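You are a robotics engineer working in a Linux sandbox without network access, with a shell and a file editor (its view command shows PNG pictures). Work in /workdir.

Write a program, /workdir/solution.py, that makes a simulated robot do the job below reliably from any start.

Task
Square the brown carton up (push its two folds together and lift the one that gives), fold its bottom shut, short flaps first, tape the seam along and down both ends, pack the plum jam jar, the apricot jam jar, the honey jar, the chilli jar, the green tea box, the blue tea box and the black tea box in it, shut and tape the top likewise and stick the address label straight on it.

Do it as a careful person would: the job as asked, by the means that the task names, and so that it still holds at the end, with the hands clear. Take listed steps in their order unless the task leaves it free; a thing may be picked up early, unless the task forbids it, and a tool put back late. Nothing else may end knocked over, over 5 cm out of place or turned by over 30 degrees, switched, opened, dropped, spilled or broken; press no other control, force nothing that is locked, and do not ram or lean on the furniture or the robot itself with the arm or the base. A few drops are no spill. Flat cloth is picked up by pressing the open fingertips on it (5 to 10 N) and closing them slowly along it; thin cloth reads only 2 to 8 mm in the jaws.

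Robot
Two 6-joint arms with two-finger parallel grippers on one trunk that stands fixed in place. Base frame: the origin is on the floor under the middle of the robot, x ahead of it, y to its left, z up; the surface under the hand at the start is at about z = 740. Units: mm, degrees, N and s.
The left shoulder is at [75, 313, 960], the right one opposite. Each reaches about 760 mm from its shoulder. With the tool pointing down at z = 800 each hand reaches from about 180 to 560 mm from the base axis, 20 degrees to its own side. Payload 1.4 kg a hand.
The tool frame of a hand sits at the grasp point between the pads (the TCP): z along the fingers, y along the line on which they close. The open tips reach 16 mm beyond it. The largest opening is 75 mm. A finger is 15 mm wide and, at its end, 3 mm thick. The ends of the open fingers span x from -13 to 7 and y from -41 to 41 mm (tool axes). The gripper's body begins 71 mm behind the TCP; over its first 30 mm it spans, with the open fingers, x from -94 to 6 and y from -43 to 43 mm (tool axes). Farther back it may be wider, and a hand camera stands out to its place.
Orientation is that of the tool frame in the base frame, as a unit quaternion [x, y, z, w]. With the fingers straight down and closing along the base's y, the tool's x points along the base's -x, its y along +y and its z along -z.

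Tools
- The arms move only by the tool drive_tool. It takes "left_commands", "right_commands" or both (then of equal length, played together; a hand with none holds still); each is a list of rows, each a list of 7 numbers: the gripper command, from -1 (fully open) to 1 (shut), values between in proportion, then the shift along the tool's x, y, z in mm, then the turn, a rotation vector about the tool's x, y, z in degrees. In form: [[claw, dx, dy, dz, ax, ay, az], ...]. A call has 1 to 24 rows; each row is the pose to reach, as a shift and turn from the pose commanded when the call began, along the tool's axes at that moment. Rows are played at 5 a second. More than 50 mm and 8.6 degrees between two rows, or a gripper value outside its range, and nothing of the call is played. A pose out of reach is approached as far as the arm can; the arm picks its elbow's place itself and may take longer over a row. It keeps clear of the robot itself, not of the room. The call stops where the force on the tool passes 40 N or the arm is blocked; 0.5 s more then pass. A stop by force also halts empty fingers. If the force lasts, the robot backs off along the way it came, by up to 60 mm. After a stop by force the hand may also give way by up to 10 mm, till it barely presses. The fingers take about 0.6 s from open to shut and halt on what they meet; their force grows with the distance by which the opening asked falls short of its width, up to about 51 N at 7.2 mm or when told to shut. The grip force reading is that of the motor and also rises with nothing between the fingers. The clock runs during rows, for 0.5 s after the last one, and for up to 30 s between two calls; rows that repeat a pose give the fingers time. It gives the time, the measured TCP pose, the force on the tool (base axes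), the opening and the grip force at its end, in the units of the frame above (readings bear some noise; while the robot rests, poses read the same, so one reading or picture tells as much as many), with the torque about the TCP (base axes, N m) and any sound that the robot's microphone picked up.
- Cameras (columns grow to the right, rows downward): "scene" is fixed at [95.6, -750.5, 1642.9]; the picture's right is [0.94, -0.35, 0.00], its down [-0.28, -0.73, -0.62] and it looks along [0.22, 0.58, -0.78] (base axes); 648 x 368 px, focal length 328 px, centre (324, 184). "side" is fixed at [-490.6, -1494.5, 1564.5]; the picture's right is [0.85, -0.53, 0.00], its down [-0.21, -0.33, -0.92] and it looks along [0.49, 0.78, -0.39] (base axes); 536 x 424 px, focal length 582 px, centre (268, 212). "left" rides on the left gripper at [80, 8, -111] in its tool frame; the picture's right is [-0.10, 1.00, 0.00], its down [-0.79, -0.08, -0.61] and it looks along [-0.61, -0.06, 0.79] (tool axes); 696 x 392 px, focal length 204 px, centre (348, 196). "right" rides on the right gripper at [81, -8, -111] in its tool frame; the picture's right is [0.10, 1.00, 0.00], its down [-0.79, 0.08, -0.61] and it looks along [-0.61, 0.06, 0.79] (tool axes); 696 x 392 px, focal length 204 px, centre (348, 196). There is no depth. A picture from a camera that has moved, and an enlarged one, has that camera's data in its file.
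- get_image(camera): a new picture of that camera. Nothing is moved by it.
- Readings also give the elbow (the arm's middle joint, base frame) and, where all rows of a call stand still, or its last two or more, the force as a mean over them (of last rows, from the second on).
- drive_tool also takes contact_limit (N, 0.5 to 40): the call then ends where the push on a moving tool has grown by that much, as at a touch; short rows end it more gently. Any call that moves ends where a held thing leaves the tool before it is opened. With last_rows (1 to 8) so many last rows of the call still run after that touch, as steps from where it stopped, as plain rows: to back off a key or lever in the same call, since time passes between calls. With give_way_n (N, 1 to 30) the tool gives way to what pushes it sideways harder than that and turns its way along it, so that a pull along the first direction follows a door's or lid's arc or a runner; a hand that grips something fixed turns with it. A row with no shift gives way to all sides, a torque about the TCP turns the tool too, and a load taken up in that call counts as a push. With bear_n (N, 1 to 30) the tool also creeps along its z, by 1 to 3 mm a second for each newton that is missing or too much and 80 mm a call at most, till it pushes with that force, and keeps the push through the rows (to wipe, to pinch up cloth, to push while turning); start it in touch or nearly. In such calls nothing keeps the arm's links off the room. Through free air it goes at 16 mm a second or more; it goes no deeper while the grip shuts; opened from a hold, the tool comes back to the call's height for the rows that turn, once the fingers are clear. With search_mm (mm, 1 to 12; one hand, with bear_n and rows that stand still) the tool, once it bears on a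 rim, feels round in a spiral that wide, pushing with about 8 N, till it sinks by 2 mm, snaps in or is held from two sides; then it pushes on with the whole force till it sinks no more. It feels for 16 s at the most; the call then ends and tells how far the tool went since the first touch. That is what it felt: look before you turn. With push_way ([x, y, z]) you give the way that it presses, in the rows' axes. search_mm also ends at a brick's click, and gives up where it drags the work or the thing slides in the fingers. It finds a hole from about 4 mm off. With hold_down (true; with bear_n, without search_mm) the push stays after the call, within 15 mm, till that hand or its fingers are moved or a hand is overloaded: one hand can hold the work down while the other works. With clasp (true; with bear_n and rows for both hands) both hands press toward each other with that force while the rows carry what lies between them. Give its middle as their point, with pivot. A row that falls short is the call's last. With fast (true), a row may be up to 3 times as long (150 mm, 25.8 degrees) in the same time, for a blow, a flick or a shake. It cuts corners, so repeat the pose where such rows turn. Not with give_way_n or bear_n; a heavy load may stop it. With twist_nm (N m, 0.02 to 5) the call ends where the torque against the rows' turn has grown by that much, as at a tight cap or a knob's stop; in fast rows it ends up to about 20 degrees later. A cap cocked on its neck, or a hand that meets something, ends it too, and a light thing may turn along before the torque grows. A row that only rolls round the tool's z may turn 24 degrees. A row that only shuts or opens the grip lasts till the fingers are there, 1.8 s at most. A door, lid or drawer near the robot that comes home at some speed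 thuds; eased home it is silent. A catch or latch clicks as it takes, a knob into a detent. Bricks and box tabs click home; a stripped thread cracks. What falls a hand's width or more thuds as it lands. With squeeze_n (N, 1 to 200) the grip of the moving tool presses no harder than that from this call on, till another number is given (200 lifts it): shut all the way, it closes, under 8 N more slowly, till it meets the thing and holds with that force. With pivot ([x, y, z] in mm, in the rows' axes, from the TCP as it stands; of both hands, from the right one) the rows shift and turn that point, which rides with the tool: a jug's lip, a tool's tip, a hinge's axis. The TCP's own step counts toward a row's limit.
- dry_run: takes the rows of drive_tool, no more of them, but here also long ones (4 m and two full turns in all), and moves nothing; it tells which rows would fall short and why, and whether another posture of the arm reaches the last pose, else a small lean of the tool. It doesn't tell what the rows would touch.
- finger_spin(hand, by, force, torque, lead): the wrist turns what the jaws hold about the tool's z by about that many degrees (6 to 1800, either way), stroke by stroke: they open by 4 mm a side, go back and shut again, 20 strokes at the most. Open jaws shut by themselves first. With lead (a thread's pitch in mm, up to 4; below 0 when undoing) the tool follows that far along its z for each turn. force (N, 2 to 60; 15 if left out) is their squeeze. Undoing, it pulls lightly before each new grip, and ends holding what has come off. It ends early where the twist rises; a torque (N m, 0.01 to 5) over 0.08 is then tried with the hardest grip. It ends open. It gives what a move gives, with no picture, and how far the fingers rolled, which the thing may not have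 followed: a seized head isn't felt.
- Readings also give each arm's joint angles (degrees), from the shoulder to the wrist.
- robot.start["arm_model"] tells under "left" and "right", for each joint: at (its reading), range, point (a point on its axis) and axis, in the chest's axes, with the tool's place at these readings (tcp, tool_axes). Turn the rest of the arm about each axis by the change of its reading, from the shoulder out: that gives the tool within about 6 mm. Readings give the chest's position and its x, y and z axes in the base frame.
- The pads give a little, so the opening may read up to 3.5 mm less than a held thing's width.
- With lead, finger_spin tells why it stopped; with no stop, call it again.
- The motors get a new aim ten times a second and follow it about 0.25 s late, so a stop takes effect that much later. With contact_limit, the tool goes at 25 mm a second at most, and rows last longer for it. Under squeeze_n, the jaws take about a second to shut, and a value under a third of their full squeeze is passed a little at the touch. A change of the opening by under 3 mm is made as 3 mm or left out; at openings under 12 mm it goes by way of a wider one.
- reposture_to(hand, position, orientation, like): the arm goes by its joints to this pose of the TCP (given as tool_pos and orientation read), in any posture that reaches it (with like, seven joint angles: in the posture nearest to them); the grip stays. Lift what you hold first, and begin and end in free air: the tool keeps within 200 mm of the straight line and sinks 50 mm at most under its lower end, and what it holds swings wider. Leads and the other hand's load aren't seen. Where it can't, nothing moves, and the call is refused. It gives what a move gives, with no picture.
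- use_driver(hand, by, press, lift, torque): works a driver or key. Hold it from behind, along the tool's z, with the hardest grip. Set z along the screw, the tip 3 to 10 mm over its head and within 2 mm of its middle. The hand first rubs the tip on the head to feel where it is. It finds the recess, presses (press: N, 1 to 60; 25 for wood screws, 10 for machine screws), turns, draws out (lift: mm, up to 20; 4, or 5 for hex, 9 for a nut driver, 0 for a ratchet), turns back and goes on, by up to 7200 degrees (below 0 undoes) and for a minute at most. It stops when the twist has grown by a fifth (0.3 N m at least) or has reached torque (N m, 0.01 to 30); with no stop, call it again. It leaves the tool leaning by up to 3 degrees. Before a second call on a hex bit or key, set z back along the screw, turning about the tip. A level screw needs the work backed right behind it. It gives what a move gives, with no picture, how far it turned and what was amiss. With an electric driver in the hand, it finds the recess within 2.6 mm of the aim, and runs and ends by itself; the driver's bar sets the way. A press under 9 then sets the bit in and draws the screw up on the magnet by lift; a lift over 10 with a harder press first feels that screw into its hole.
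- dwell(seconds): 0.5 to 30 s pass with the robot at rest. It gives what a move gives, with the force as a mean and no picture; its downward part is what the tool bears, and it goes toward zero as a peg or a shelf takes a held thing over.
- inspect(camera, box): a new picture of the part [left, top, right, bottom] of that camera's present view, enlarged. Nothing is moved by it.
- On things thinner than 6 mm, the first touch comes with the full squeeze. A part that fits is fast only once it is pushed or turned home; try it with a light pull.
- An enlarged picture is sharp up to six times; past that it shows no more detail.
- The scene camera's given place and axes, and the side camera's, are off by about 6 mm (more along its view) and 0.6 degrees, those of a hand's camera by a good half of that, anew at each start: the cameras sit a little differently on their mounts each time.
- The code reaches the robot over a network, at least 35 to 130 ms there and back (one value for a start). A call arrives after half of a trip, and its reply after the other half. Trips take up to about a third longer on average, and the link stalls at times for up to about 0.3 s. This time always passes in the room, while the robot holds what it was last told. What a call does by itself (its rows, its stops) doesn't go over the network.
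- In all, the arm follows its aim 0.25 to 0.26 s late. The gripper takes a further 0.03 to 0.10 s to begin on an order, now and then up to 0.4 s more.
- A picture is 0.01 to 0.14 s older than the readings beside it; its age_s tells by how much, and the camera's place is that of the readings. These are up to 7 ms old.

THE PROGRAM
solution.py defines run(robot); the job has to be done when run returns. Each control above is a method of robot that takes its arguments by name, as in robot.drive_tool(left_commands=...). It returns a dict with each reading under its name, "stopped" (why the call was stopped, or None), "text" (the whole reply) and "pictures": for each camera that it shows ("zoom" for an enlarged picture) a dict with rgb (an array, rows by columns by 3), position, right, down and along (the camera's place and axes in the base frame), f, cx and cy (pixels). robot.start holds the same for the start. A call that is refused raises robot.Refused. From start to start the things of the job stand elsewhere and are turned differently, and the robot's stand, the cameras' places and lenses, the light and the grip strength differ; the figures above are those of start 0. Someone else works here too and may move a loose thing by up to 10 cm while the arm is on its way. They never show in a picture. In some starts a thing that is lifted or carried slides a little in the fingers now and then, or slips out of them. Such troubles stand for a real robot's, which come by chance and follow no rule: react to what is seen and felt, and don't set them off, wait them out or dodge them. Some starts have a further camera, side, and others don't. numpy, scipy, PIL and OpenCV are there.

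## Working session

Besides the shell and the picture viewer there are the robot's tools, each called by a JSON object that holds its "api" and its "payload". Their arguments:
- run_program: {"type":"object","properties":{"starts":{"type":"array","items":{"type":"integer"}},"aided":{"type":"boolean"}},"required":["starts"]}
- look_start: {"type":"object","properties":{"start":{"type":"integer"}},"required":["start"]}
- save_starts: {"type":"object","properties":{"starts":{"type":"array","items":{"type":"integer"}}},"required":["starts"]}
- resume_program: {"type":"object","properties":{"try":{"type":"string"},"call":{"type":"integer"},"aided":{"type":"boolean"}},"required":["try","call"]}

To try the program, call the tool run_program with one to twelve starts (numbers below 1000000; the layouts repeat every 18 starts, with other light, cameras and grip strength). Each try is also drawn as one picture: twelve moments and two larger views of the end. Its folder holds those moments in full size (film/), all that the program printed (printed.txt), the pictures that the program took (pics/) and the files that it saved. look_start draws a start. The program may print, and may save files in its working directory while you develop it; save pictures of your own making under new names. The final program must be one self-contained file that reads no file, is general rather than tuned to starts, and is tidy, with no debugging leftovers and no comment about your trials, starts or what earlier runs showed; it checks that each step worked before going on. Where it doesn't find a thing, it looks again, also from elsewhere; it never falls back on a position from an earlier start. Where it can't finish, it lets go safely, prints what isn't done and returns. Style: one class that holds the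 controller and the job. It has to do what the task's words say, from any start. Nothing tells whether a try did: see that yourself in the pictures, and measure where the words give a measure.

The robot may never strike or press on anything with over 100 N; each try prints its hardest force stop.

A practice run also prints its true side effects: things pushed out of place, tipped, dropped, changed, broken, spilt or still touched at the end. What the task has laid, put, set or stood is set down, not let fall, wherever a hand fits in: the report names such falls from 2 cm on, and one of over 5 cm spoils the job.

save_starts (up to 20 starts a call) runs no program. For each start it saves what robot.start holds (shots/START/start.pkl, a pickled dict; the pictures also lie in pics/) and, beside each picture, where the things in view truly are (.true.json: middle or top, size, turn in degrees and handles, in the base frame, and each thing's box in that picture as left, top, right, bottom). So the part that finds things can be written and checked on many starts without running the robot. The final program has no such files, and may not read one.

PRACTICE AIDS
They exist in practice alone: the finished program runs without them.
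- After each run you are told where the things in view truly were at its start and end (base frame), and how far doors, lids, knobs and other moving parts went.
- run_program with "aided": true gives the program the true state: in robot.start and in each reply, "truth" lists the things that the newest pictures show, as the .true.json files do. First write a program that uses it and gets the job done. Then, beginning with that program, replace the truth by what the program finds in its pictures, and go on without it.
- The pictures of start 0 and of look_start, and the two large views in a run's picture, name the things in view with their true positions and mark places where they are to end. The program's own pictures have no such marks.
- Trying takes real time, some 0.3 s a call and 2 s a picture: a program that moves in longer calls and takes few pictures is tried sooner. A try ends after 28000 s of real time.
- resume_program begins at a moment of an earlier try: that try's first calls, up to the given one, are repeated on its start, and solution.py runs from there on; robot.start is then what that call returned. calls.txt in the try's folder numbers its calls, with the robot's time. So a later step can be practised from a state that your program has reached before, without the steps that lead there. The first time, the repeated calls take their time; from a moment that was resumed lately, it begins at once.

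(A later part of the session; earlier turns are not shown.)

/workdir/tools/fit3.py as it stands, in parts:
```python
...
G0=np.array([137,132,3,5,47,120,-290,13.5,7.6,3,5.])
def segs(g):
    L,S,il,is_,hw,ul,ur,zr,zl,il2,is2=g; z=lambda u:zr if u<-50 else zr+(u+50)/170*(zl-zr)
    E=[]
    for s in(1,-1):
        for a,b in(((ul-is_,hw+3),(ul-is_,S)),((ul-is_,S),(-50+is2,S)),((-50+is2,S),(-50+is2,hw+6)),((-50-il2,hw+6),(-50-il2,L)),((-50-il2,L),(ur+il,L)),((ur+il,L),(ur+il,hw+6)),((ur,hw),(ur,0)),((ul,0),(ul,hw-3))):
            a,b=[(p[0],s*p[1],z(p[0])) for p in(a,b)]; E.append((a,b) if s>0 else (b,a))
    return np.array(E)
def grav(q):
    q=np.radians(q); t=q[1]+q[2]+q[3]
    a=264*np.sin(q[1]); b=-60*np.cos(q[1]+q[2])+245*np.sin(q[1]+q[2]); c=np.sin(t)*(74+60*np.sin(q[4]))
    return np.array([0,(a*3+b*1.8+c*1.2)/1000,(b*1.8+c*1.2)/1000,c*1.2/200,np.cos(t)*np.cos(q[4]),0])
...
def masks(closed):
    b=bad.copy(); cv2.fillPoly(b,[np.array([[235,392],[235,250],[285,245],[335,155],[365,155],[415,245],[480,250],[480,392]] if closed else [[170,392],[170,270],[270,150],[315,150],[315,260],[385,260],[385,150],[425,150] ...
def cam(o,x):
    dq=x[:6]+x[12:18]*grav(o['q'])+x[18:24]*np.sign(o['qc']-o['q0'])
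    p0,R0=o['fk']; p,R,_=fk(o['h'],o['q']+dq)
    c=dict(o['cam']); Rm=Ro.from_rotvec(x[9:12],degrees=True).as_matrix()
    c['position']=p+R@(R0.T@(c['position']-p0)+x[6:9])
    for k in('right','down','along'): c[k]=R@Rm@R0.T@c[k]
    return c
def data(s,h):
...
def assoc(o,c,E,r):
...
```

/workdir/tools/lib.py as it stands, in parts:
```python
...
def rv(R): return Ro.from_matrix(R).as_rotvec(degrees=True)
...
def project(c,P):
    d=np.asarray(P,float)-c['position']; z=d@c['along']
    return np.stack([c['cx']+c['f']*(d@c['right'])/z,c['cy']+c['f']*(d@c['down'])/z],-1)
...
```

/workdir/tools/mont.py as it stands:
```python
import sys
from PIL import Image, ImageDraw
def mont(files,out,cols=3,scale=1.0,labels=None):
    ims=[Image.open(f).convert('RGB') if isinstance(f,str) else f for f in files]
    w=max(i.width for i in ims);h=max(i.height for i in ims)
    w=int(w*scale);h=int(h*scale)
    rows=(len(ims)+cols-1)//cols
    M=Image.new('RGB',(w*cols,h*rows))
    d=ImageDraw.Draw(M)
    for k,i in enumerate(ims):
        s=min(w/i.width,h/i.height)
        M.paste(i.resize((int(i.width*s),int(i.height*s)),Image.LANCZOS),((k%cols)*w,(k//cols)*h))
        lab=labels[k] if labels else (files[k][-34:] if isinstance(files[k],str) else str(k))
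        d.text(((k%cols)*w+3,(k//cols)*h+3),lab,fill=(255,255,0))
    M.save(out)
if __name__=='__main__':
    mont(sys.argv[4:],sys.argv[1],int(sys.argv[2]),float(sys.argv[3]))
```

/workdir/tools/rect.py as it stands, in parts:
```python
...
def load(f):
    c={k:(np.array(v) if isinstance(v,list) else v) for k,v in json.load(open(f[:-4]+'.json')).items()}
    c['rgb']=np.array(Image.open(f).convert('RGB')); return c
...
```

```bash
cd /workdir; cat > tools/ba.py <<'E'
from fit3 import *
from scipy.sparse import lil_matrix
import itertools
s=int(sys.argv[1]); V=data(s,'left')[0]+data(s,'right')[0]; _,O,B=data(s,'left')
X0={(13,'left'):[0.16,0.18,-0.03,-2.53,-1.22,-1.19],(13,'right'):[.48,1.29,-.5,-2.68,1.14,-1.16],(15,'left'):[-1.09,1.02,-1.2,3.61,-.8,-4.26],(15,'right'):[-.18,.42,-.13,-.89,-.95,3.95]}
sift=cv2.SIFT_create(2500,contrastThreshold=.02)
for o in V:
    o['c']=cam(o,np.r_[X0[s,o['h']],4,1,-4,np.zeros(15)])
    g=cv2.resize(cv2.cvtColor(o['cam']['rgb'],cv2.COLOR_RGB2GRAY),None,fx=1.5,fy=1.5,interpolation=cv2.INTER_CUBIC)
    m=cv2.resize((cv2.dilate(o['bad'],np.ones((9,9)))==0).astype('uint8'),g.shape[::-1])
    kp,de=sift.detectAndCompute(g,m); o['u']=(np.array([k.pt for k in kp])+.25)/1.5; o['de']=de
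    c=o['c']; r=c['along']+np.outer((o['u'][:,0]-c['cx'])/c['f'],c['right'])+np.outer((o['u'][:,1]-c['cy'])/c['f'],c['down']); o['ray']=r/np.linalg.norm(r,axis=1)[:,None]
par={}
def find(a):
    while par.setdefault(a,a)!=a: a=par[a]
    return a
bf=cv2.BFMatcher()
for i,j in itertools.combinations(range(len(V)),2):
    a,b=V[i],V[j]
    if a['c']['along']@b['c']['along']<.6: continue
    M=[(m.queryIdx,m.trainIdx) for m,n in bf.knnMatch(a['de'],b['de'],k=2) if m.distance<.62*n.distance]
    t=b['c']['position']-a['c']['position']
    for p,q in M:
        n=np.cross(t,a['ray'][p]); n/=np.linalg.norm(n)
        if abs(n@b['ray'][q])<.02: par[find((i,p))]=find((j,q))
T={}
for a in list(par): T.setdefault(find(a),[]).append(a)
pts=[];obs=[]
for t in T.values():
    if len(t)<4 or len({i for i,_ in t})<len(t): continue
    Am=sum(np.eye(3)-np.outer(V[i]['ray'][p],V[i]['ray'][p]) for i,p in t); bm=sum((np.eye(3)-np.outer(V[i]['ray'][p],V[i]['ray'][p]))@V[i]['c']['position'] for i,p in t)
    if np.linalg.eigvalsh(Am)[0]<.01: continue
    P=np.linalg.solve(Am,bm)
    if max(np.linalg.norm(project(V[i]['c'],P)-V[i]['u'][p]) for i,p in t)>8: continue
    obs+=[(i,len(pts),*V[i]['u'][p]) for i,p in t]; pts.append(P)
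obs=np.array(obs);ci,pi=obs[:,:2].T.astype(int);pts=np.array(pts);n=len(V);print(len(pts),len(obs),np.bincount(ci))
C0=np.array([o['c']['position'] for o in V]);R0=np.array([[o['c'][k] for k in('right','down','along')] for o in V]); hand=np.array([o['h']=='right' for o in V]).astype(int)
def res(x):
    K=x[:8].reshape(2,4)[hand[ci]]; c=x[8:8+6*n].reshape(n,6);P=x[8+6*n:].reshape(-1,3)
    R=R0@Ro.from_rotvec(c[:,3:]/300).as_matrix().transpose(0,2,1)
    d=np.einsum('nij,nj->ni',R[ci],P[pi]-C0[ci]-c[ci,:3]); w=d[:,:2]/d[:,2:]
    u=w*(204.2+K[:,:1])*(1+K[:,1:2]/200*(w**2).sum(1,keepdims=True))+[348,196]+K[:,2:]
    return np.r_[(u-obs[:,2:]).ravel(),c.ravel()/30]
x=np.r_[np.zeros(8+6*n),pts.ravel()]
from scipy.sparse import coo_matrix,diags; from scipy.sparse.linalg import spsolve
N=len(obs); rows=np.arange(2*N); cr=np.repeat(ci,2); pr=np.repeat(pi,2)
for it in range(25):
    r=res(x); I=[np.arange(2*N,2*N+6*n)];J=[8+np.arange(6*n)];Dv=[np.full(6*n,1/30)]
    for base,cnt,own,m in((0,4,hand[cr],2),(8,6,cr,n),(8+6*n,3,pr,len(pts))):
        for k in range(cnt):
            y=x.copy(); y[base+k:base+cnt*m:cnt]+=.01; I.append(rows);J.append(base+cnt*own+k);Dv.append((res(y)-r)[:2*N]/.01)
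    Jm=coo_matrix((np.concatenate(Dv),(np.concatenate(I),np.concatenate(J)))).tocsr()
    w=1/(1+(r/max(.4,3*.7**it))**2); w[2*N:]=1
    x-=spsolve((Jm.T@diags(w)@Jm+diags(np.full(len(x),1e-7))).tocsc(),Jm.T@(w*r))
print('med',np.median(abs(r[:2*N])),'K',x[:8])
c=x[8:8+6*n].reshape(n,6); R=R0@Ro.from_rotvec(c[:,3:]/300).as_matrix().transpose(0,2,1)
for o in V:
    for k in('F','de','bad','u','ray'): o.pop(k)
pickle.dump((V,C0+c[:,:3],R,np.bincount(ci)),open(f'view/ba{s}.pkl','wb'))
E
python3 tools/ba.py 15 & python3 tools/ba.py 13; wait
cat > tools/ba2.py <<'E'
from fit3 import *
for s in(13,15):
    V,C,R,cnt=pickle.load(open(f'view/ba{s}.pkl','rb'))
    use=[i for i in range(len(V)) if cnt[i]>=25]
    for name,idx in(('off+cam',range(12)),('+grav',range(18)),('+back',[*range(12),*range(18,24)]),('all',range(24))):
        idx=list(idx);m=len(idx);SD=np.r_[[3]*6,[4]*3,[.6]*3,[2]*6,[1]*6][idx]
        def f(y,full=False):
            G=Ro.from_rotvec(y[3:6],degrees=True).as_matrix(); out=[]
            for i in use:
                x=np.zeros(24); k=int(V[i]['h']=='right'); x[idx]=y[7+k*m:7+k*m+m]; c=cam(V[i],x)
                Q=np.array([c[k] for k in('right','down','along')]); P=G@(C[i]-[300,0,1000])*(1+y[6]/100)+y[:3]+[300,0,1000]
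                dr=Ro.from_matrix(G@R[i].T@Q).as_rotvec()
                out.append(np.r_[P-c['position']+np.cross(dr,c['along']*150),np.degrees(dr)*3])
            return np.array(out) if full else np.r_[np.ravel(out),y[7:]/np.r_[SD,SD]]
        o=least_squares(f,np.zeros(7+2*m),loss='soft_l1',f_scale=1); e=f(o.x,True)
        print(s,name,len(use),np.median(abs(e),0)*1.48/[1,1,1,3,3,3],'\n    L',o.x[7:7+m],'\n    R',o.x[7+m:])
E
python3 tools/ba2.py
```

```text
1820 13203 [138 136 173 168 114 194 123 188  86 221 187 107 193 164 149 186 122 111 133 126  95  98 126 100 132 171 142 132 148  94  62 143  23  76 137  68  89 170 191 158 273 279 272 194 232 136 266 301 286
 269 148 238 340 299 222 269 262 222 321  89 145  77 164 187  43  76  95  51 217 127 243 404 385 166 265 266]
med 0.12477278792474067 K [-0.24 -0.03  0.08  0.07  0.34  0.   -0.1   0.14]
1591 10500 [152 207 156 155 129 192 174 130 145 129 201 175 106 185 171 188 168 131 173 137 155 121 150  93 135 147 191  75  46  75 147  80 108  33 131 193 124 183  74 101 150 169 139 144 112 118  66 133 240
 242 174 234  66 147 217 159  79 230 100  72 117  65  58 159  34  65  57  26 141  98 131 285 219  77 201 210]
med 0.11624007277894322 K [-0.15  0.01 -0.08  0.06 -0.26 -0.1  -0.1   0.13]
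13 off+cam 75 [1.08 0.96 0.71 0.25 0.24 0.31] 
    L [-0.04  0.68  0.25 -3.75 -0.9  -1.25  3.97  0.7  -6.6  -0.48 -0.01 -0.04] 
    R [ 0.22  0.97 -0.21 -3.42  1.44 -1.36  4.22 -0.63 -0.68  0.12 -0.08 -0.05]
13 +grav 75 [1.03 0.98 0.55 0.22 0.15 0.36] 
    L [-0.05  0.28 -0.19 -3.96 -1.01 -1.25  3.8   1.04 -3.89 -0.38  0.11 -0.06  0.    0.42  1.34  1.03 -1.03  0.  ] 
    R [ 0.2   0.38 -0.48 -3.67  1.37 -1.32  3.91 -0.84  1.29  0.04  0.05 -0.03  0.    0.54  1.58  0.2  -0.8   0.  ]
13 +back 75 [0.75 0.73 0.6  0.23 0.21 0.26] 
    L [-0.18  0.76  0.1  -3.55 -0.96 -1.29  3.81  0.87 -5.23 -0.46  0.04 -0.05 -0.07  0.03  0.03 -0.09 -0.25 -0.32] 
    R [ 0.19  1.11 -0.42 -3.31  1.3  -1.42  3.98 -0.61  0.89  0.16  0.01 -0.03 -0.16  0.01  0.02 -0.13 -0.22 -0.27]
13 all 75 [0.73 0.68 0.6  0.19 0.2  0.26] 
    L [-0.2   0.52 -0.25 -3.81 -1.04 -1.28  3.79  1.09 -3.6  -0.41  0.12 -0.06 -0.    0.28  1.04  1.   -0.7  -0.   -0.06  0.02  0.01 -0.06 -0.18 -0.32] 
    R [ 0.17  0.68 -0.61 -3.52  1.24 -1.41  3.82 -0.75  2.39  0.12  0.08 -0.02 -0.    0.41  0.97  0.41 -0.63  0.   -0.15 -0.01  0.04 -0.11 -0.17 -0.26]
15 off+cam 76 [0.8  0.82 0.85 0.2  0.23 0.29] 
    L [-2.2   0.98  0.1   3.81 -0.69 -3.62  1.98 -0.56 -4.72 -0.26 -0.58  0.13] 
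    R [ 1.35  0.44 -0.46 -0.34 -0.8   3.78  3.63  3.21 -2.11 -0.25 -0.17 -0.05]
15 +grav 76 [0.63 0.88 0.75 0.13 0.12 0.31] 
    L [-2.15  0.41 -0.34  3.51 -0.78 -3.59  1.49 -0.31 -2.33 -0.17 -0.39  0.11  0.    0.56  1.44  0.94 -0.96 -0.  ] 
    R [ 1.32 -0.14 -0.24 -0.56 -0.84  3.82  3.52  3.11 -0.51 -0.32 -0.12 -0.05  0.    0.56  0.55  0.24 -0.77  0.  ]
15 +back 76 [0.51 0.69 0.59 0.12 0.18 0.14] 
    L [-2.16  1.22 -0.06  3.83 -0.79 -3.62  1.66 -0.45 -3.84 -0.3  -0.55  0.11 -0.17 -0.06  0.   -0.06 -0.17 -0.2 ] 
    R [ 1.26  0.49 -0.37 -0.41 -0.87  3.73  3.34  3.22 -1.29 -0.25 -0.17 -0.05 -0.14  0.01 -0.03 -0.05 -0.16 -0.14]
15 all 76 [0.44 0.68 0.51 0.11 0.13 0.13] 
    L [-2.11  0.79 -0.37  3.56 -0.84 -3.59  1.32 -0.26 -2.26 -0.24 -0.43  0.1  -0.    0.44  1.05  0.87 -0.66  0.   -0.16 -0.07  0.   -0.04 -0.13 -0.19] 
    R [ 1.24 -0.01 -0.24 -0.58 -0.9   3.76  3.23  3.12 -0.15 -0.3  -0.12 -0.05  0.    0.49  0.47  0.22 -0.61 -0.   -0.13 -0.02 -0.03 -0.05 -0.1  -0.13]
```

```bash
cd /workdir; cat > tools/ba3.py <<'E'
import fit3
from fit3 import *
for s in(13,15):
    V,C,R,cnt=pickle.load(open(f'view/ba{s}.pkl','rb')); _,O,B=data(s,'left')
    use=[i for i in range(len(V)) if cnt[i]>=40]
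    for o in V:
        im=o['cam']['rgb'].astype(np.float32); o['F']=cv2.GaussianBlur(im[...,0]-im[...,2],(0,0),.7); o['bad']=masks(o['run']=='008')
    def tc(i,y):
        G=Ro.from_rotvec(y[3:6],degrees=True).as_matrix(); Q=R[i]@G.T
        return dict(position=G@(C[i]-O)*(1+y[6]/100)+y[:3]+O,right=Q[0],down=Q[1],along=Q[2],f=204.2,cx=348,cy=196)
    W=lambda x:O+segs(G0+x[7:])@B
    x=np.zeros(18); E=W(x); D=E[1,1]-E[1,0]; fit3.SG=np.sign(np.cross([0,0,1],D)@B[1])
    SD=np.r_[[30]*7,3,3,3,3,3,.05,.05,.05,1,3,3]
    for r in(12,8,5,3,2,2):
        Aa=[assoc(V[i],tc(i,x),W(x),r) for i in use]
        def f(z):
            E=W(z); return np.concatenate([((project(tc(i,z),E[k,0]*(1-t)+E[k,1]*t)-tg)*n).sum(1) for i,(k,t,tg,n) in zip(use,Aa)]+[z/SD*3])
        o=least_squares(f,x,loss='soft_l1',f_scale=r/8,max_nfev=10); x=o.x
    print(s,np.median(abs(o.fun)),x[:7],G0+x[7:])
    kk=np.concatenate([a[0] for a in Aa]); print('  per edge',np.array([np.median(o.fun[:len(kk)][kk==k]) for k in range(16)]))
    for h in('left','right'):
      for name,idx in(('nobase',range(24)),('base',range(30))):
        idx=list(idx); SD2=np.r_[[3]*6,[4]*3,[.6]*3,[2]*6,[1]*6,[5]*3,[1]*3][idx]
        def f(y,full=False):
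            out=[]; z=np.zeros(30); z[idx]=y; G=Ro.from_rotvec([z[27],z[28],0],degrees=True).as_matrix(); b=np.array([60,300 if h=='left' else -300,900])
            for i in use:
                if V[i]['h']!=h: continue
                c=cam(V[i],z); t=tc(i,x); P=G@(c['position']-b)+b+z[24:27]
                Q=np.array([c[k] for k in('right','down','along')])@G.T; T=np.array([t[k] for k in('right','down','along')])
                dr=Ro.from_matrix(T.T@Q).as_rotvec()
                out.append(np.r_[t['position']-P+np.cross(dr,c['along']*150),np.degrees(dr)*3])
            return np.array(out) if full else np.r_[np.ravel(out),y/SD2]
        o=least_squares(f,np.zeros(len(idx)),loss='soft_l1'); e=f(o.x,True)
        print('  ',h,name,np.median(abs(e),0)*1.48/[1,1,1,3,3,3],o.x[:12],o.x[13:17],o.x[24:29])
E
python3 tools/ba3.py
```

```text
13 0.21026145579184513 [-5.17  5.28  5.63  0.01 -1.46  0.21 -0.22] [ 136.44  132.46    3.62    3.37   47.    120.   -290.     13.5     6.52    2.66    3.83]
  per edge [-0.01  0.    0.19  0.21  0.01 -0.01  0.06  0.06 -0.02 -0.11 -0.03 -0.06  0.05  0.04  0.14  0.11]
   left nobase [1.71 3.13 1.23 0.46 0.32 0.48] [  0.51  -3.91   5.94  -4.92  -0.38  -0.67   4.99   1.1  -10.54  -0.08  -0.18  -0.07] [ 2.18 -4.05  1.01 -0.66] []
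   left base [0.67 0.69 0.55 0.2  0.19 0.3 ] [-0.37 -0.03  0.3  -3.68 -1.1  -1.36  3.42  1.31 -4.55 -0.39  0.09 -0.05] [ 0.44  0.26  0.93 -0.51] [-13.27   2.03  -0.94  -0.1   -0.87]
   right nobase [2.56 3.93 1.43 0.58 0.51 0.46] [ 2.34 -1.02  1.43 -3.4   2.61  0.21  3.65  0.44 -4.73  0.06 -0.19 -0.08] [ 0.76  0.26 -1.58  0.01] []
   right base [0.77 0.71 0.48 0.15 0.17 0.23] [ 0.1   0.01 -0.03 -3.52  1.21 -1.53  3.6  -0.95  0.89  0.11  0.02 -0.02] [ 0.46  0.34  0.23 -0.28] [-13.4    5.7    2.23  -0.57  -0.64]
15 0.20257552755166827 [ 2.5  -3.9   0.16  0.3  -0.21 -0.55 -0.89] [ 136.45  132.72    3.58    3.38   47.    120.   -290.     13.5     6.66    3.14    3.55]
  per edge [-0.   -0.02  0.11  0.19  0.01 -0.06  0.02  0.05 -0.03 -0.07  0.03 -0.06 -0.03 -0.    0.16  0.03]
   left nobase [1.06 3.19 1.34 0.27 0.41 0.36] [-1.39  3.61 -5.52  4.26 -0.74 -4.6   1.23 -1.13  1.78 -0.59 -0.33  0.15] [-1.13  4.61  1.26  0.27] []
   left base [0.45 0.55 0.47 0.08 0.1  0.13] [-0.4   0.7  -0.63  3.81 -0.98 -3.51  1.25 -0.21 -3.   -0.26 -0.44  0.09] [ 0.34  1.06  0.55 -0.41] [15.43 -0.41 -3.46  0.4  -0.81]
   right nobase [1.01 1.42 1.05 0.17 0.14 0.21] [-0.12 -1.47  2.09 -1.61 -0.45  3.83  3.33  3.63 -2.05 -0.31 -0.23 -0.01] [ 0.76 -0.85  0.2  -0.41] []
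   right base [0.51 0.51 0.58 0.08 0.1  0.15] [-0.4  -0.41 -0.25 -0.82 -0.93  3.8   2.71  3.27  0.46 -0.29 -0.1  -0.03] [ 0.4   0.64  0.16 -0.28] [-3.81 -2.72 -1.92 -0.31 -0.42]
```

```bash
cd /workdir
python3 - <<'E'
s=open('tools/ba3.py').read()
i=s.index("    for h in('left','right'):")
s=s[:i]+"    pickle.dump([(V[i]['h'],V[i]['q'],np.sign(V[i]['qc']-V[i]['q0']),V[i]['fk'],{k:v for k,v in V[i]['cam'].items() if k!='rgb'},tc(i,x)) for i in use],open(f'view/true{s}.pkl','wb'))\n"
open('tools/ba4.py','w').write(s)
E
python3 tools/ba4.py >/dev/null; cat > tools/ba5.py <<'E'
from fit3 import *
def fk2(side,q,t):
    s=1 if side=='right' else -1; q=np.radians(q); rv=lambda *a:Ro.from_rotvec(a).as_matrix()
    R=rv(0,0,s*q[0]); sh=np.array([60,-300.*s,960])+t[0]+R@([20,0,0]+t[1])
    R2=R@rv(0,q[1],0); el=sh+R2@([0,0,264]+t[2]); R3=R2@rv(0,q[2],0); wr=el+R3@([-60,0,245]+t[3])
    R4=R3@rv(0,q[3],0); W=wr+R4@([0,0,73.9]+t[4]); R5=R4@rv(s*(q[4]-np.pi/2),0,0); R6=R5@rv(0,0,s*q[5])
    return W+R5@t[5]+R6@[43.9,0,166.3],R6
for s in(13,15):
  D=pickle.load(open(f'view/true{s}.pkl','rb'))
  for h in('left','right'):
    for fr in([0],[1],[3],[4],[5],[0,1,3,4]):
        SD=np.r_[.5,.7,.7,3,1.5,3,[3]*3,[.4]*3,[10]*3*len(fr)]
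        def f(y,full=False):
            t=np.zeros((6,3)); t[fr]=y[12:].reshape(-1,3); out=[]
            for hh,q,sg,(p0,R0),c,tr in D:
                if hh!=h: continue
                p,R=fk2(h,q+y[:6]+grav(q)*[0,.45,.6,.5,-.5,0]+sg*[-.13,0,0,-.06,-.15,-.22],t)
                P=p+R@(R0.T@(c['position']-p0)+y[6:9]); Q=np.array([R@Ro.from_rotvec(y[9:12],degrees=True).as_matrix()@R0.T@c[k] for k in('right','down','along')]); T=np.array([tr[k] for k in('right','down','along')])
                dr=Ro.from_matrix(T.T@Q).as_rotvec(); out.append(np.r_[tr['position']-P+np.cross(dr,Q[2]*150),np.degrees(dr)*3])
            return np.array(out) if full else np.r_[np.ravel(out),y/SD]
        o=least_squares(f,np.zeros(len(SD)),loss='soft_l1'); print(s,h[0],fr,round(o.cost),o.x[:9].round(1),o.x[12:].round(1))
E
python3 tools/ba5.py
```

```text
13 l [0] 72 [-0.4 -0.6  0.  -3.7 -1.  -1.5  3.4  1.  -5. ] [-15.2   1.8  -0.6]
13 l [1] 158 [ -0.1  -0.6  -0.1  -3.5  -0.8  -1.3   4.4   1.1 -11.6] [-11.1  -5.3  -6.7]
13 l [3] 185 [ -0.3  -1.   -0.   -3.1  -0.7  -1.5   5.3   1.9 -11.7] [ 9.  -6.9 -6.4]
13 l [4] 180 [ -0.1  -0.6   0.3  -4.   -0.7  -1.2   4.3   1.3 -14.2] [12.1 -5.2  3.1]
13 l [5] 181 [ 0.1 -0.3  0.3 -4.4 -0.6 -1.1  3.9  1.5 -0.7] [ 13.4  -4.6 -12.2]
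13 l [0, 1, 3, 4] 69 [-0.6 -0.7 -0.1 -3.4 -1.  -1.7  3.6  1.2 -4.6] [-15.5   2.7  -0.1   1.   -0.7  -0.1   1.4  -0.7   0.7   0.2  -0.7  -0.7]
13 r [0] 75 [-0.1 -0.1  0.2 -3.8  1.7 -2.   3.5 -0.1  0.6] [-15.7   8.9   3.4]
13 r [1] 179 [ 0.2 -0.3 -0.1 -3.3  1.8 -1.8  3.7 -0.7  0.4] [-5.5 14.5  1.2]
13 r [3] 185 [ 0.3 -0.5 -0.1 -3.1  1.9 -1.7  4.2 -1.1 -0.4] [ 1.  14.7 -3.3]
13 r [4] 175 [ 0.3 -0.3 -1.  -2.6  1.9 -1.7  3.7 -1.  -1.5] [ 6.2 14.3  1.7]
13 r [5] 203 [ 1.2  0.  -0.5 -3.4  2.5 -0.9  2.9 -1.6 -0.3] [ 6.9  9.9 -3.3]
13 r [0, 1, 3, 4] 71 [-0.2 -0.1 -0.1 -3.6  1.7 -2.1  3.6 -0.4  0.8] [-14.8   7.7   2.7   2.8   0.8   2.7   1.5   0.8   0.2   3.3   0.8   0.1]
15 l [0] 57 [-0.5  0.1 -0.2  3.7 -0.4 -3.9  1.4 -1.1 -3.8] [13.9 -3.3 -3.6]
15 l [1] 122 [-1.1 -0.   0.   3.6 -0.5 -4.3  2.6 -1.5  1.5] [13.2  2.3  2. ]
15 l [3] 146 [-1.   0.7  0.   2.8 -0.5 -4.3  1.4 -1.4  2.1] [-7.6  2.8  6.8]
15 l [4] 142 [-1.3  0.7 -0.5  3.4 -0.6 -4.5  1.6 -1.2  5.1] [-9.4  1.2 -4.5]
15 l [5] 147 [-1.4  0.5 -0.6  3.8 -0.6 -4.7  2.1 -1.   0.2] [-10.6  -0.4   2.6]
15 l [0, 1, 3, 4] 53 [-0.7  0.1  0.1  3.4 -0.4 -4.   1.4 -0.8 -2.8] [13.4 -2.1 -1.8  3.9 -0.6 -1.8 -1.3 -0.6 -0.   3.2 -0.6 -1.9]
15 r [0] 44 [-0.4 -0.6 -0.2 -0.9 -0.6  3.6  2.6  3.6  1.1] [-5.2 -1.4 -1.2]
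15 r [1] 57 [-0.4 -0.6 -0.1 -1.  -0.6  3.6  3.1  3.3 -1.4] [-3.8  2.1 -2.6]
15 r [3] 60 [-0.5 -0.6 -0.  -1.  -0.6  3.5  3.3  3.1 -1.2] [ 2.7  2.7 -2.9]
15 r [4] 58 [-0.4 -0.6 -0.1 -1.  -0.6  3.6  3.1  3.4 -2.3] [4.6 1.9 1.9]
15 r [5] 56 [-0.4 -0.4 -0.1 -1.3 -0.5  3.6  3.1  3.1 -0.2] [ 5.1  2.5 -1.8]
15 r [0, 1, 3, 4] 44 [-0.4 -0.5 -0.1 -1.1 -0.6  3.6  2.6  3.5  0.7] [-4.7 -1.5 -0.   0.9  0.2 -0.  -0.7  0.2 -0.9  1.2  0.2  1. ]
```

```bash
cd /workdir; ls tools runs; cat tools/lib.py; cat tools/kin.py; cat tools/mk.sh tools/last.sh
```

```text
runs:
002_start3
003_start3
004_start12
004_start7
005_start9
006_start9
007_start11
007_start13
007_start15
008_start13
008_start15

tools:
ba.py
ba2.py
ba3.py
ba4.py
ba5.py
fit0.py
fit1.py
fit2.py
fit3.py
kin.py
last.sh
lib.py
mk.sh
mont.py
rect.py
summ.py
import numpy as np, cv2, pickle
from scipy.spatial.transform import Rotation as Ro
from PIL import Image
np.set_printoptions(precision=1,suppress=True,linewidth=200)
A=lambda *a:np.array(a[0] if len(a)==1 else a,float)
def unit(v): v=np.asarray(v,float); return v/np.linalg.norm(v)
def rot(axis,deg): return Ro.from_rotvec(unit(axis)*np.radians(deg)).as_matrix()
X,Y,Z=np.eye(3)
def frame(z,x):
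    z=unit(z); x=unit(np.asarray(x,float)-z*(z@x)); return np.column_stack([x,np.cross(z,x),z])
DOWN=frame(-Z,-X)
def rv(R): return Ro.from_matrix(R).as_rotvec(degrees=True)
H=('left','right')
class Dev:
    def __init__(s,robot,cmd=None,grip=None):
        s.robot=robot; s.r=robot.start; s.n=0
        s.cmd={h:s.pose(h) for h in H}
        s.grip=grip or {h:(-1. if s.r[h+'_gripper_width']>70 else 1.) for h in H}
        s.truth={}; s.take(s.r)
    def take(s,r):
        if 'left_tool_pos' in r: s.r=r
        for t in r.get('truth') or []: s.truth[t['name']]=t
        return r
    def pose(s,h): return A(s.r[h+'_tool_pos']),Ro.from_quat(s.r[h+'_orientation']).as_matrix()
    def show(s,tag='',hs=H):
        for h in hs:
            p,R=s.pose(h);c,C=s.cmd[h]
            print(f"[{s.n}] {tag} t={s.r['time']:.0f} {h[0]} p={p} err={p-c} rot={rv(R@C.T)} F={A(s.r[h+'_wrist_force'])} w={s.r[h+'_gripper_width']} g={s.r[h+'_grip_force']} q={np.delete(s.r[h+'_joint angles'],2).round()}",s.r['stopped'] or '')
    def go(s,left=None,right=None,step=30,turn=7,hold=0,quiet=False,**kw):
        """left/right: list of waypoints (p,R[,grip]); equal length if both"""
        W={h:w for h,w in (('left',left),('right',right)) if w is not None}
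        W={h:([w] if isinstance(w,tuple) else w) for h,w in W.items()}
        rows={h:[] for h in W}; cur={h:(*s.cmd[h],s.grip[h]) for h in W}
        for k in range(len(next(iter(W.values())))):
            nxt={}
            for h in W:
                w=W[h][k]; nxt[h]=(cur[h][0] if w[0] is None else A(w[0]),cur[h][1] if w[1] is None else w[1],w[2] if len(w)>2 else cur[h][2])
            n=max(1,*[int(np.ceil(max(np.linalg.norm(nxt[h][0]-cur[h][0])/step,np.linalg.norm(rv(cur[h][1].T@nxt[h][1]))/turn)-1e-6)) for h in W])
            for h in W:
                d=Ro.from_matrix(cur[h][1].T@nxt[h][1]).as_rotvec()
                for i in range(1,n+1):
                    rows[h].append((cur[h][0]+(nxt[h][0]-cur[h][0])*i/n,cur[h][1]@Ro.from_rotvec(d*i/n).as_matrix(),nxt[h][2]))
            cur=nxt
        for h in W: rows[h]+=[rows[h][-1]]*hold
        N=len(next(iter(rows.values())))
        for a in range(0,N,24):
            arg={}
            for h in W:
                p0,R0=s.cmd[h]
                arg[h+'_commands']=[[float(g),*map(float,R0.T@(p-p0)),*map(float,rv(R0.T@R))] for p,R,g in rows[h][a:a+24]]
            s.n+=1
            r=s.take(s.robot.drive_tool(**arg,**kw))
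            for h in W:
                p,R,g=rows[h][min(a+24,N)-1]; s.grip[h]=g
                s.cmd[h]=s.pose(h) if r['stopped'] else (p,R)
            if r['stopped']: break
        if not quiet: s.show('go',list(W))
        return r
    def pic(s,cam,box=None):
        s.n+=1
        r=s.robot.get_image(camera=cam) if box is None else s.robot.inspect(camera=cam,box=[int(b) for b in box])
        s.take(r); return r['pictures'][cam if box is None else 'zoom']
    def zoom(s,cam,P,size=400):
        c=s.cams[cam] if hasattr(s,'cams') else s.robot.start['pictures'][cam]
        u=project(c,P); w=size*c['f']/((A(P)-c['position'])@c['along'])/2
        Hh,Ww=(368,648) if cam=='scene' else (424,536)
        return s.pic(cam,[max(0,u[0]-w),max(0,u[1]-w*.6),min(Ww,u[0]+w),min(Hh,u[1]+w*.6)])
    def parts(s,key='carton'):
        for n,t in s.truth.items():
            if key in n: print('   ',n,t.get('centre',t.get('top')),t.get('now',''),t.get('yaw',''),t.get('tilt',''))
def project(c,P):
    d=np.asarray(P,float)-c['position']; z=d@c['along']
    return np.stack([c['cx']+c['f']*(d@c['right'])/z,c['cy']+c['f']*(d@c['down'])/z],-1)
def carton_frame(d):
    t=d.truth['brown carton inside']; a=np.radians(t['yaw']+90)
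    v=A(np.cos(a),np.sin(a),0); u=np.cross(Z,v); O=A(t['top'])+44.6*v; O[2]=740
    return O,u,v
def settle(d,tol=1.5,n=3,**tg):
    for i in range(n):
        mv={}
        for h,(p,R) in tg.items():
            q,Q=d.pose(h); c,C=d.cmd[h]
            if np.linalg.norm(p-q)>tol: mv[h]=(c+(p-q),R@Q.T@C)
        if not mv: break
        d.go(**mv,quiet=True)
    d.show('settled',list(tg))
def angles(d):
    print('   ',{n[13:].replace(' flap',''):t['now'] for n,t in d.truth.items() if 'now' in t and 'carton' in n}, {k:d.truth.get('brown carton',{}).get(k) for k in('centre','yaw','tilt')})
import numpy as np
from scipy.spatial.transform import Rotation as Ro
LO=np.array([-148,-88,2,-88,2,-118.]);HI=np.array([173,118,175,88,178,118.])
def fk(side,q):
    s=1 if side=='right' else -1
    base=np.array([60,-300.*s,960])
    q=np.radians(q)
    R=Ro.from_rotvec([0,0,s*q[0]]).as_matrix()
    sh=base+R@[20,0,0]
    ry=lambda a:Ro.from_rotvec([0,a,0]).as_matrix()
    R2=R@ry(q[1]); el=sh+R2@[0,0,264]
    R3=R2@ry(q[2]); wr=el+R3@[-60,0,245]
    R4=R3@ry(q[3]); W=wr+R4@[0,0,73.9]
    R5=R4@Ro.from_rotvec([s*(q[4]-np.pi/2),0,0]).as_matrix()
    R6=R5@Ro.from_rotvec([0,0,s*q[5]]).as_matrix()
    return W+R6@[43.9,0,166.3],R6,(sh,el,wr,W)
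def ik(side,p,R):
    s=1 if side=='right' else -1
    base=np.array([60,-300.*s,960])
    W=p-R@[43.9,0,166.3]-base
    a=np.arctan2(W[1],W[0]); r=np.hypot(W[0],W[1])-20
    L=Ro.from_rotvec([0,0,-a]).as_matrix()@R
    z=L[:,2]
    b=-np.arcsin(np.clip(z[1],-1,1)); t=np.arctan2(z[0],z[2])%(2*np.pi)
    M=(Ro.from_rotvec([0,t,0])*Ro.from_rotvec([b,0,0])).as_matrix().T@L
    c=np.arctan2(M[1,0],M[0,0])
    u,v=r-73.9*np.sin(t),W[2]-73.9*np.cos(t)
    d=np.hypot(u,v); l1,l2=264,np.hypot(60,245)
    ce=(d*d-l1*l1-l2*l2)/(2*l1*l2)
    e=np.arccos(np.clip(ce,-1,1))
    q2=np.arctan2(u,v)-np.arctan2(l2*np.sin(e),l1+l2*np.cos(e))
    q3=e+np.arctan2(60,245)
    q=np.degrees([s*a,q2,q3,t-q2-q3,np.pi/2+s*b,s*c])
    m=min((q-LO).min(),(HI-q).min(),(l1+l2-d))
    return q,m
if __name__=='__main__':
    import pickle
    for i in range(0,18,3):
        s=pickle.load(open(f'shots/{i}/start.pkl','rb'))
        for h in('left','right'):
            q=np.delete(s[h+'_joint angles'],2);p,R,_=fk(h,q)
            R0=Ro.from_quat(s[h+'_orientation']).as_matrix()
            print(np.round(p-s[h+'_tool_pos'],1),np.round(Ro.from_matrix(R@R0.T).as_rotvec(degrees=True),1),np.round(ik(h,np.array(s[h+'_tool_pos']),R0)[0]-q,1))
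#!/bin/bash
cd /workdir; cat tools/lib.py > solution.py; sed -n '/^LO=/,/^if __name__/p' tools/kin.py | grep -v __name__ >> solution.py; cat >> solution.py
#!/bin/bash
# usage: last.sh [cols scale glob]
cd /workdir; R=$(ls -dt runs/*/ | head -1); echo $R; date +%T; grep -v '^ *$' $R/printed.txt | cut -c1-${W:-260} | tail -${N:-70}
F=$(ls $R/pics/*${3}*.png 2>/dev/null| grep -v /000_ | tail -${K:-16}); [ -n "$F" ] && python3 tools/mont.py view/a.png ${1:-4} ${2:-0.7} $F
```

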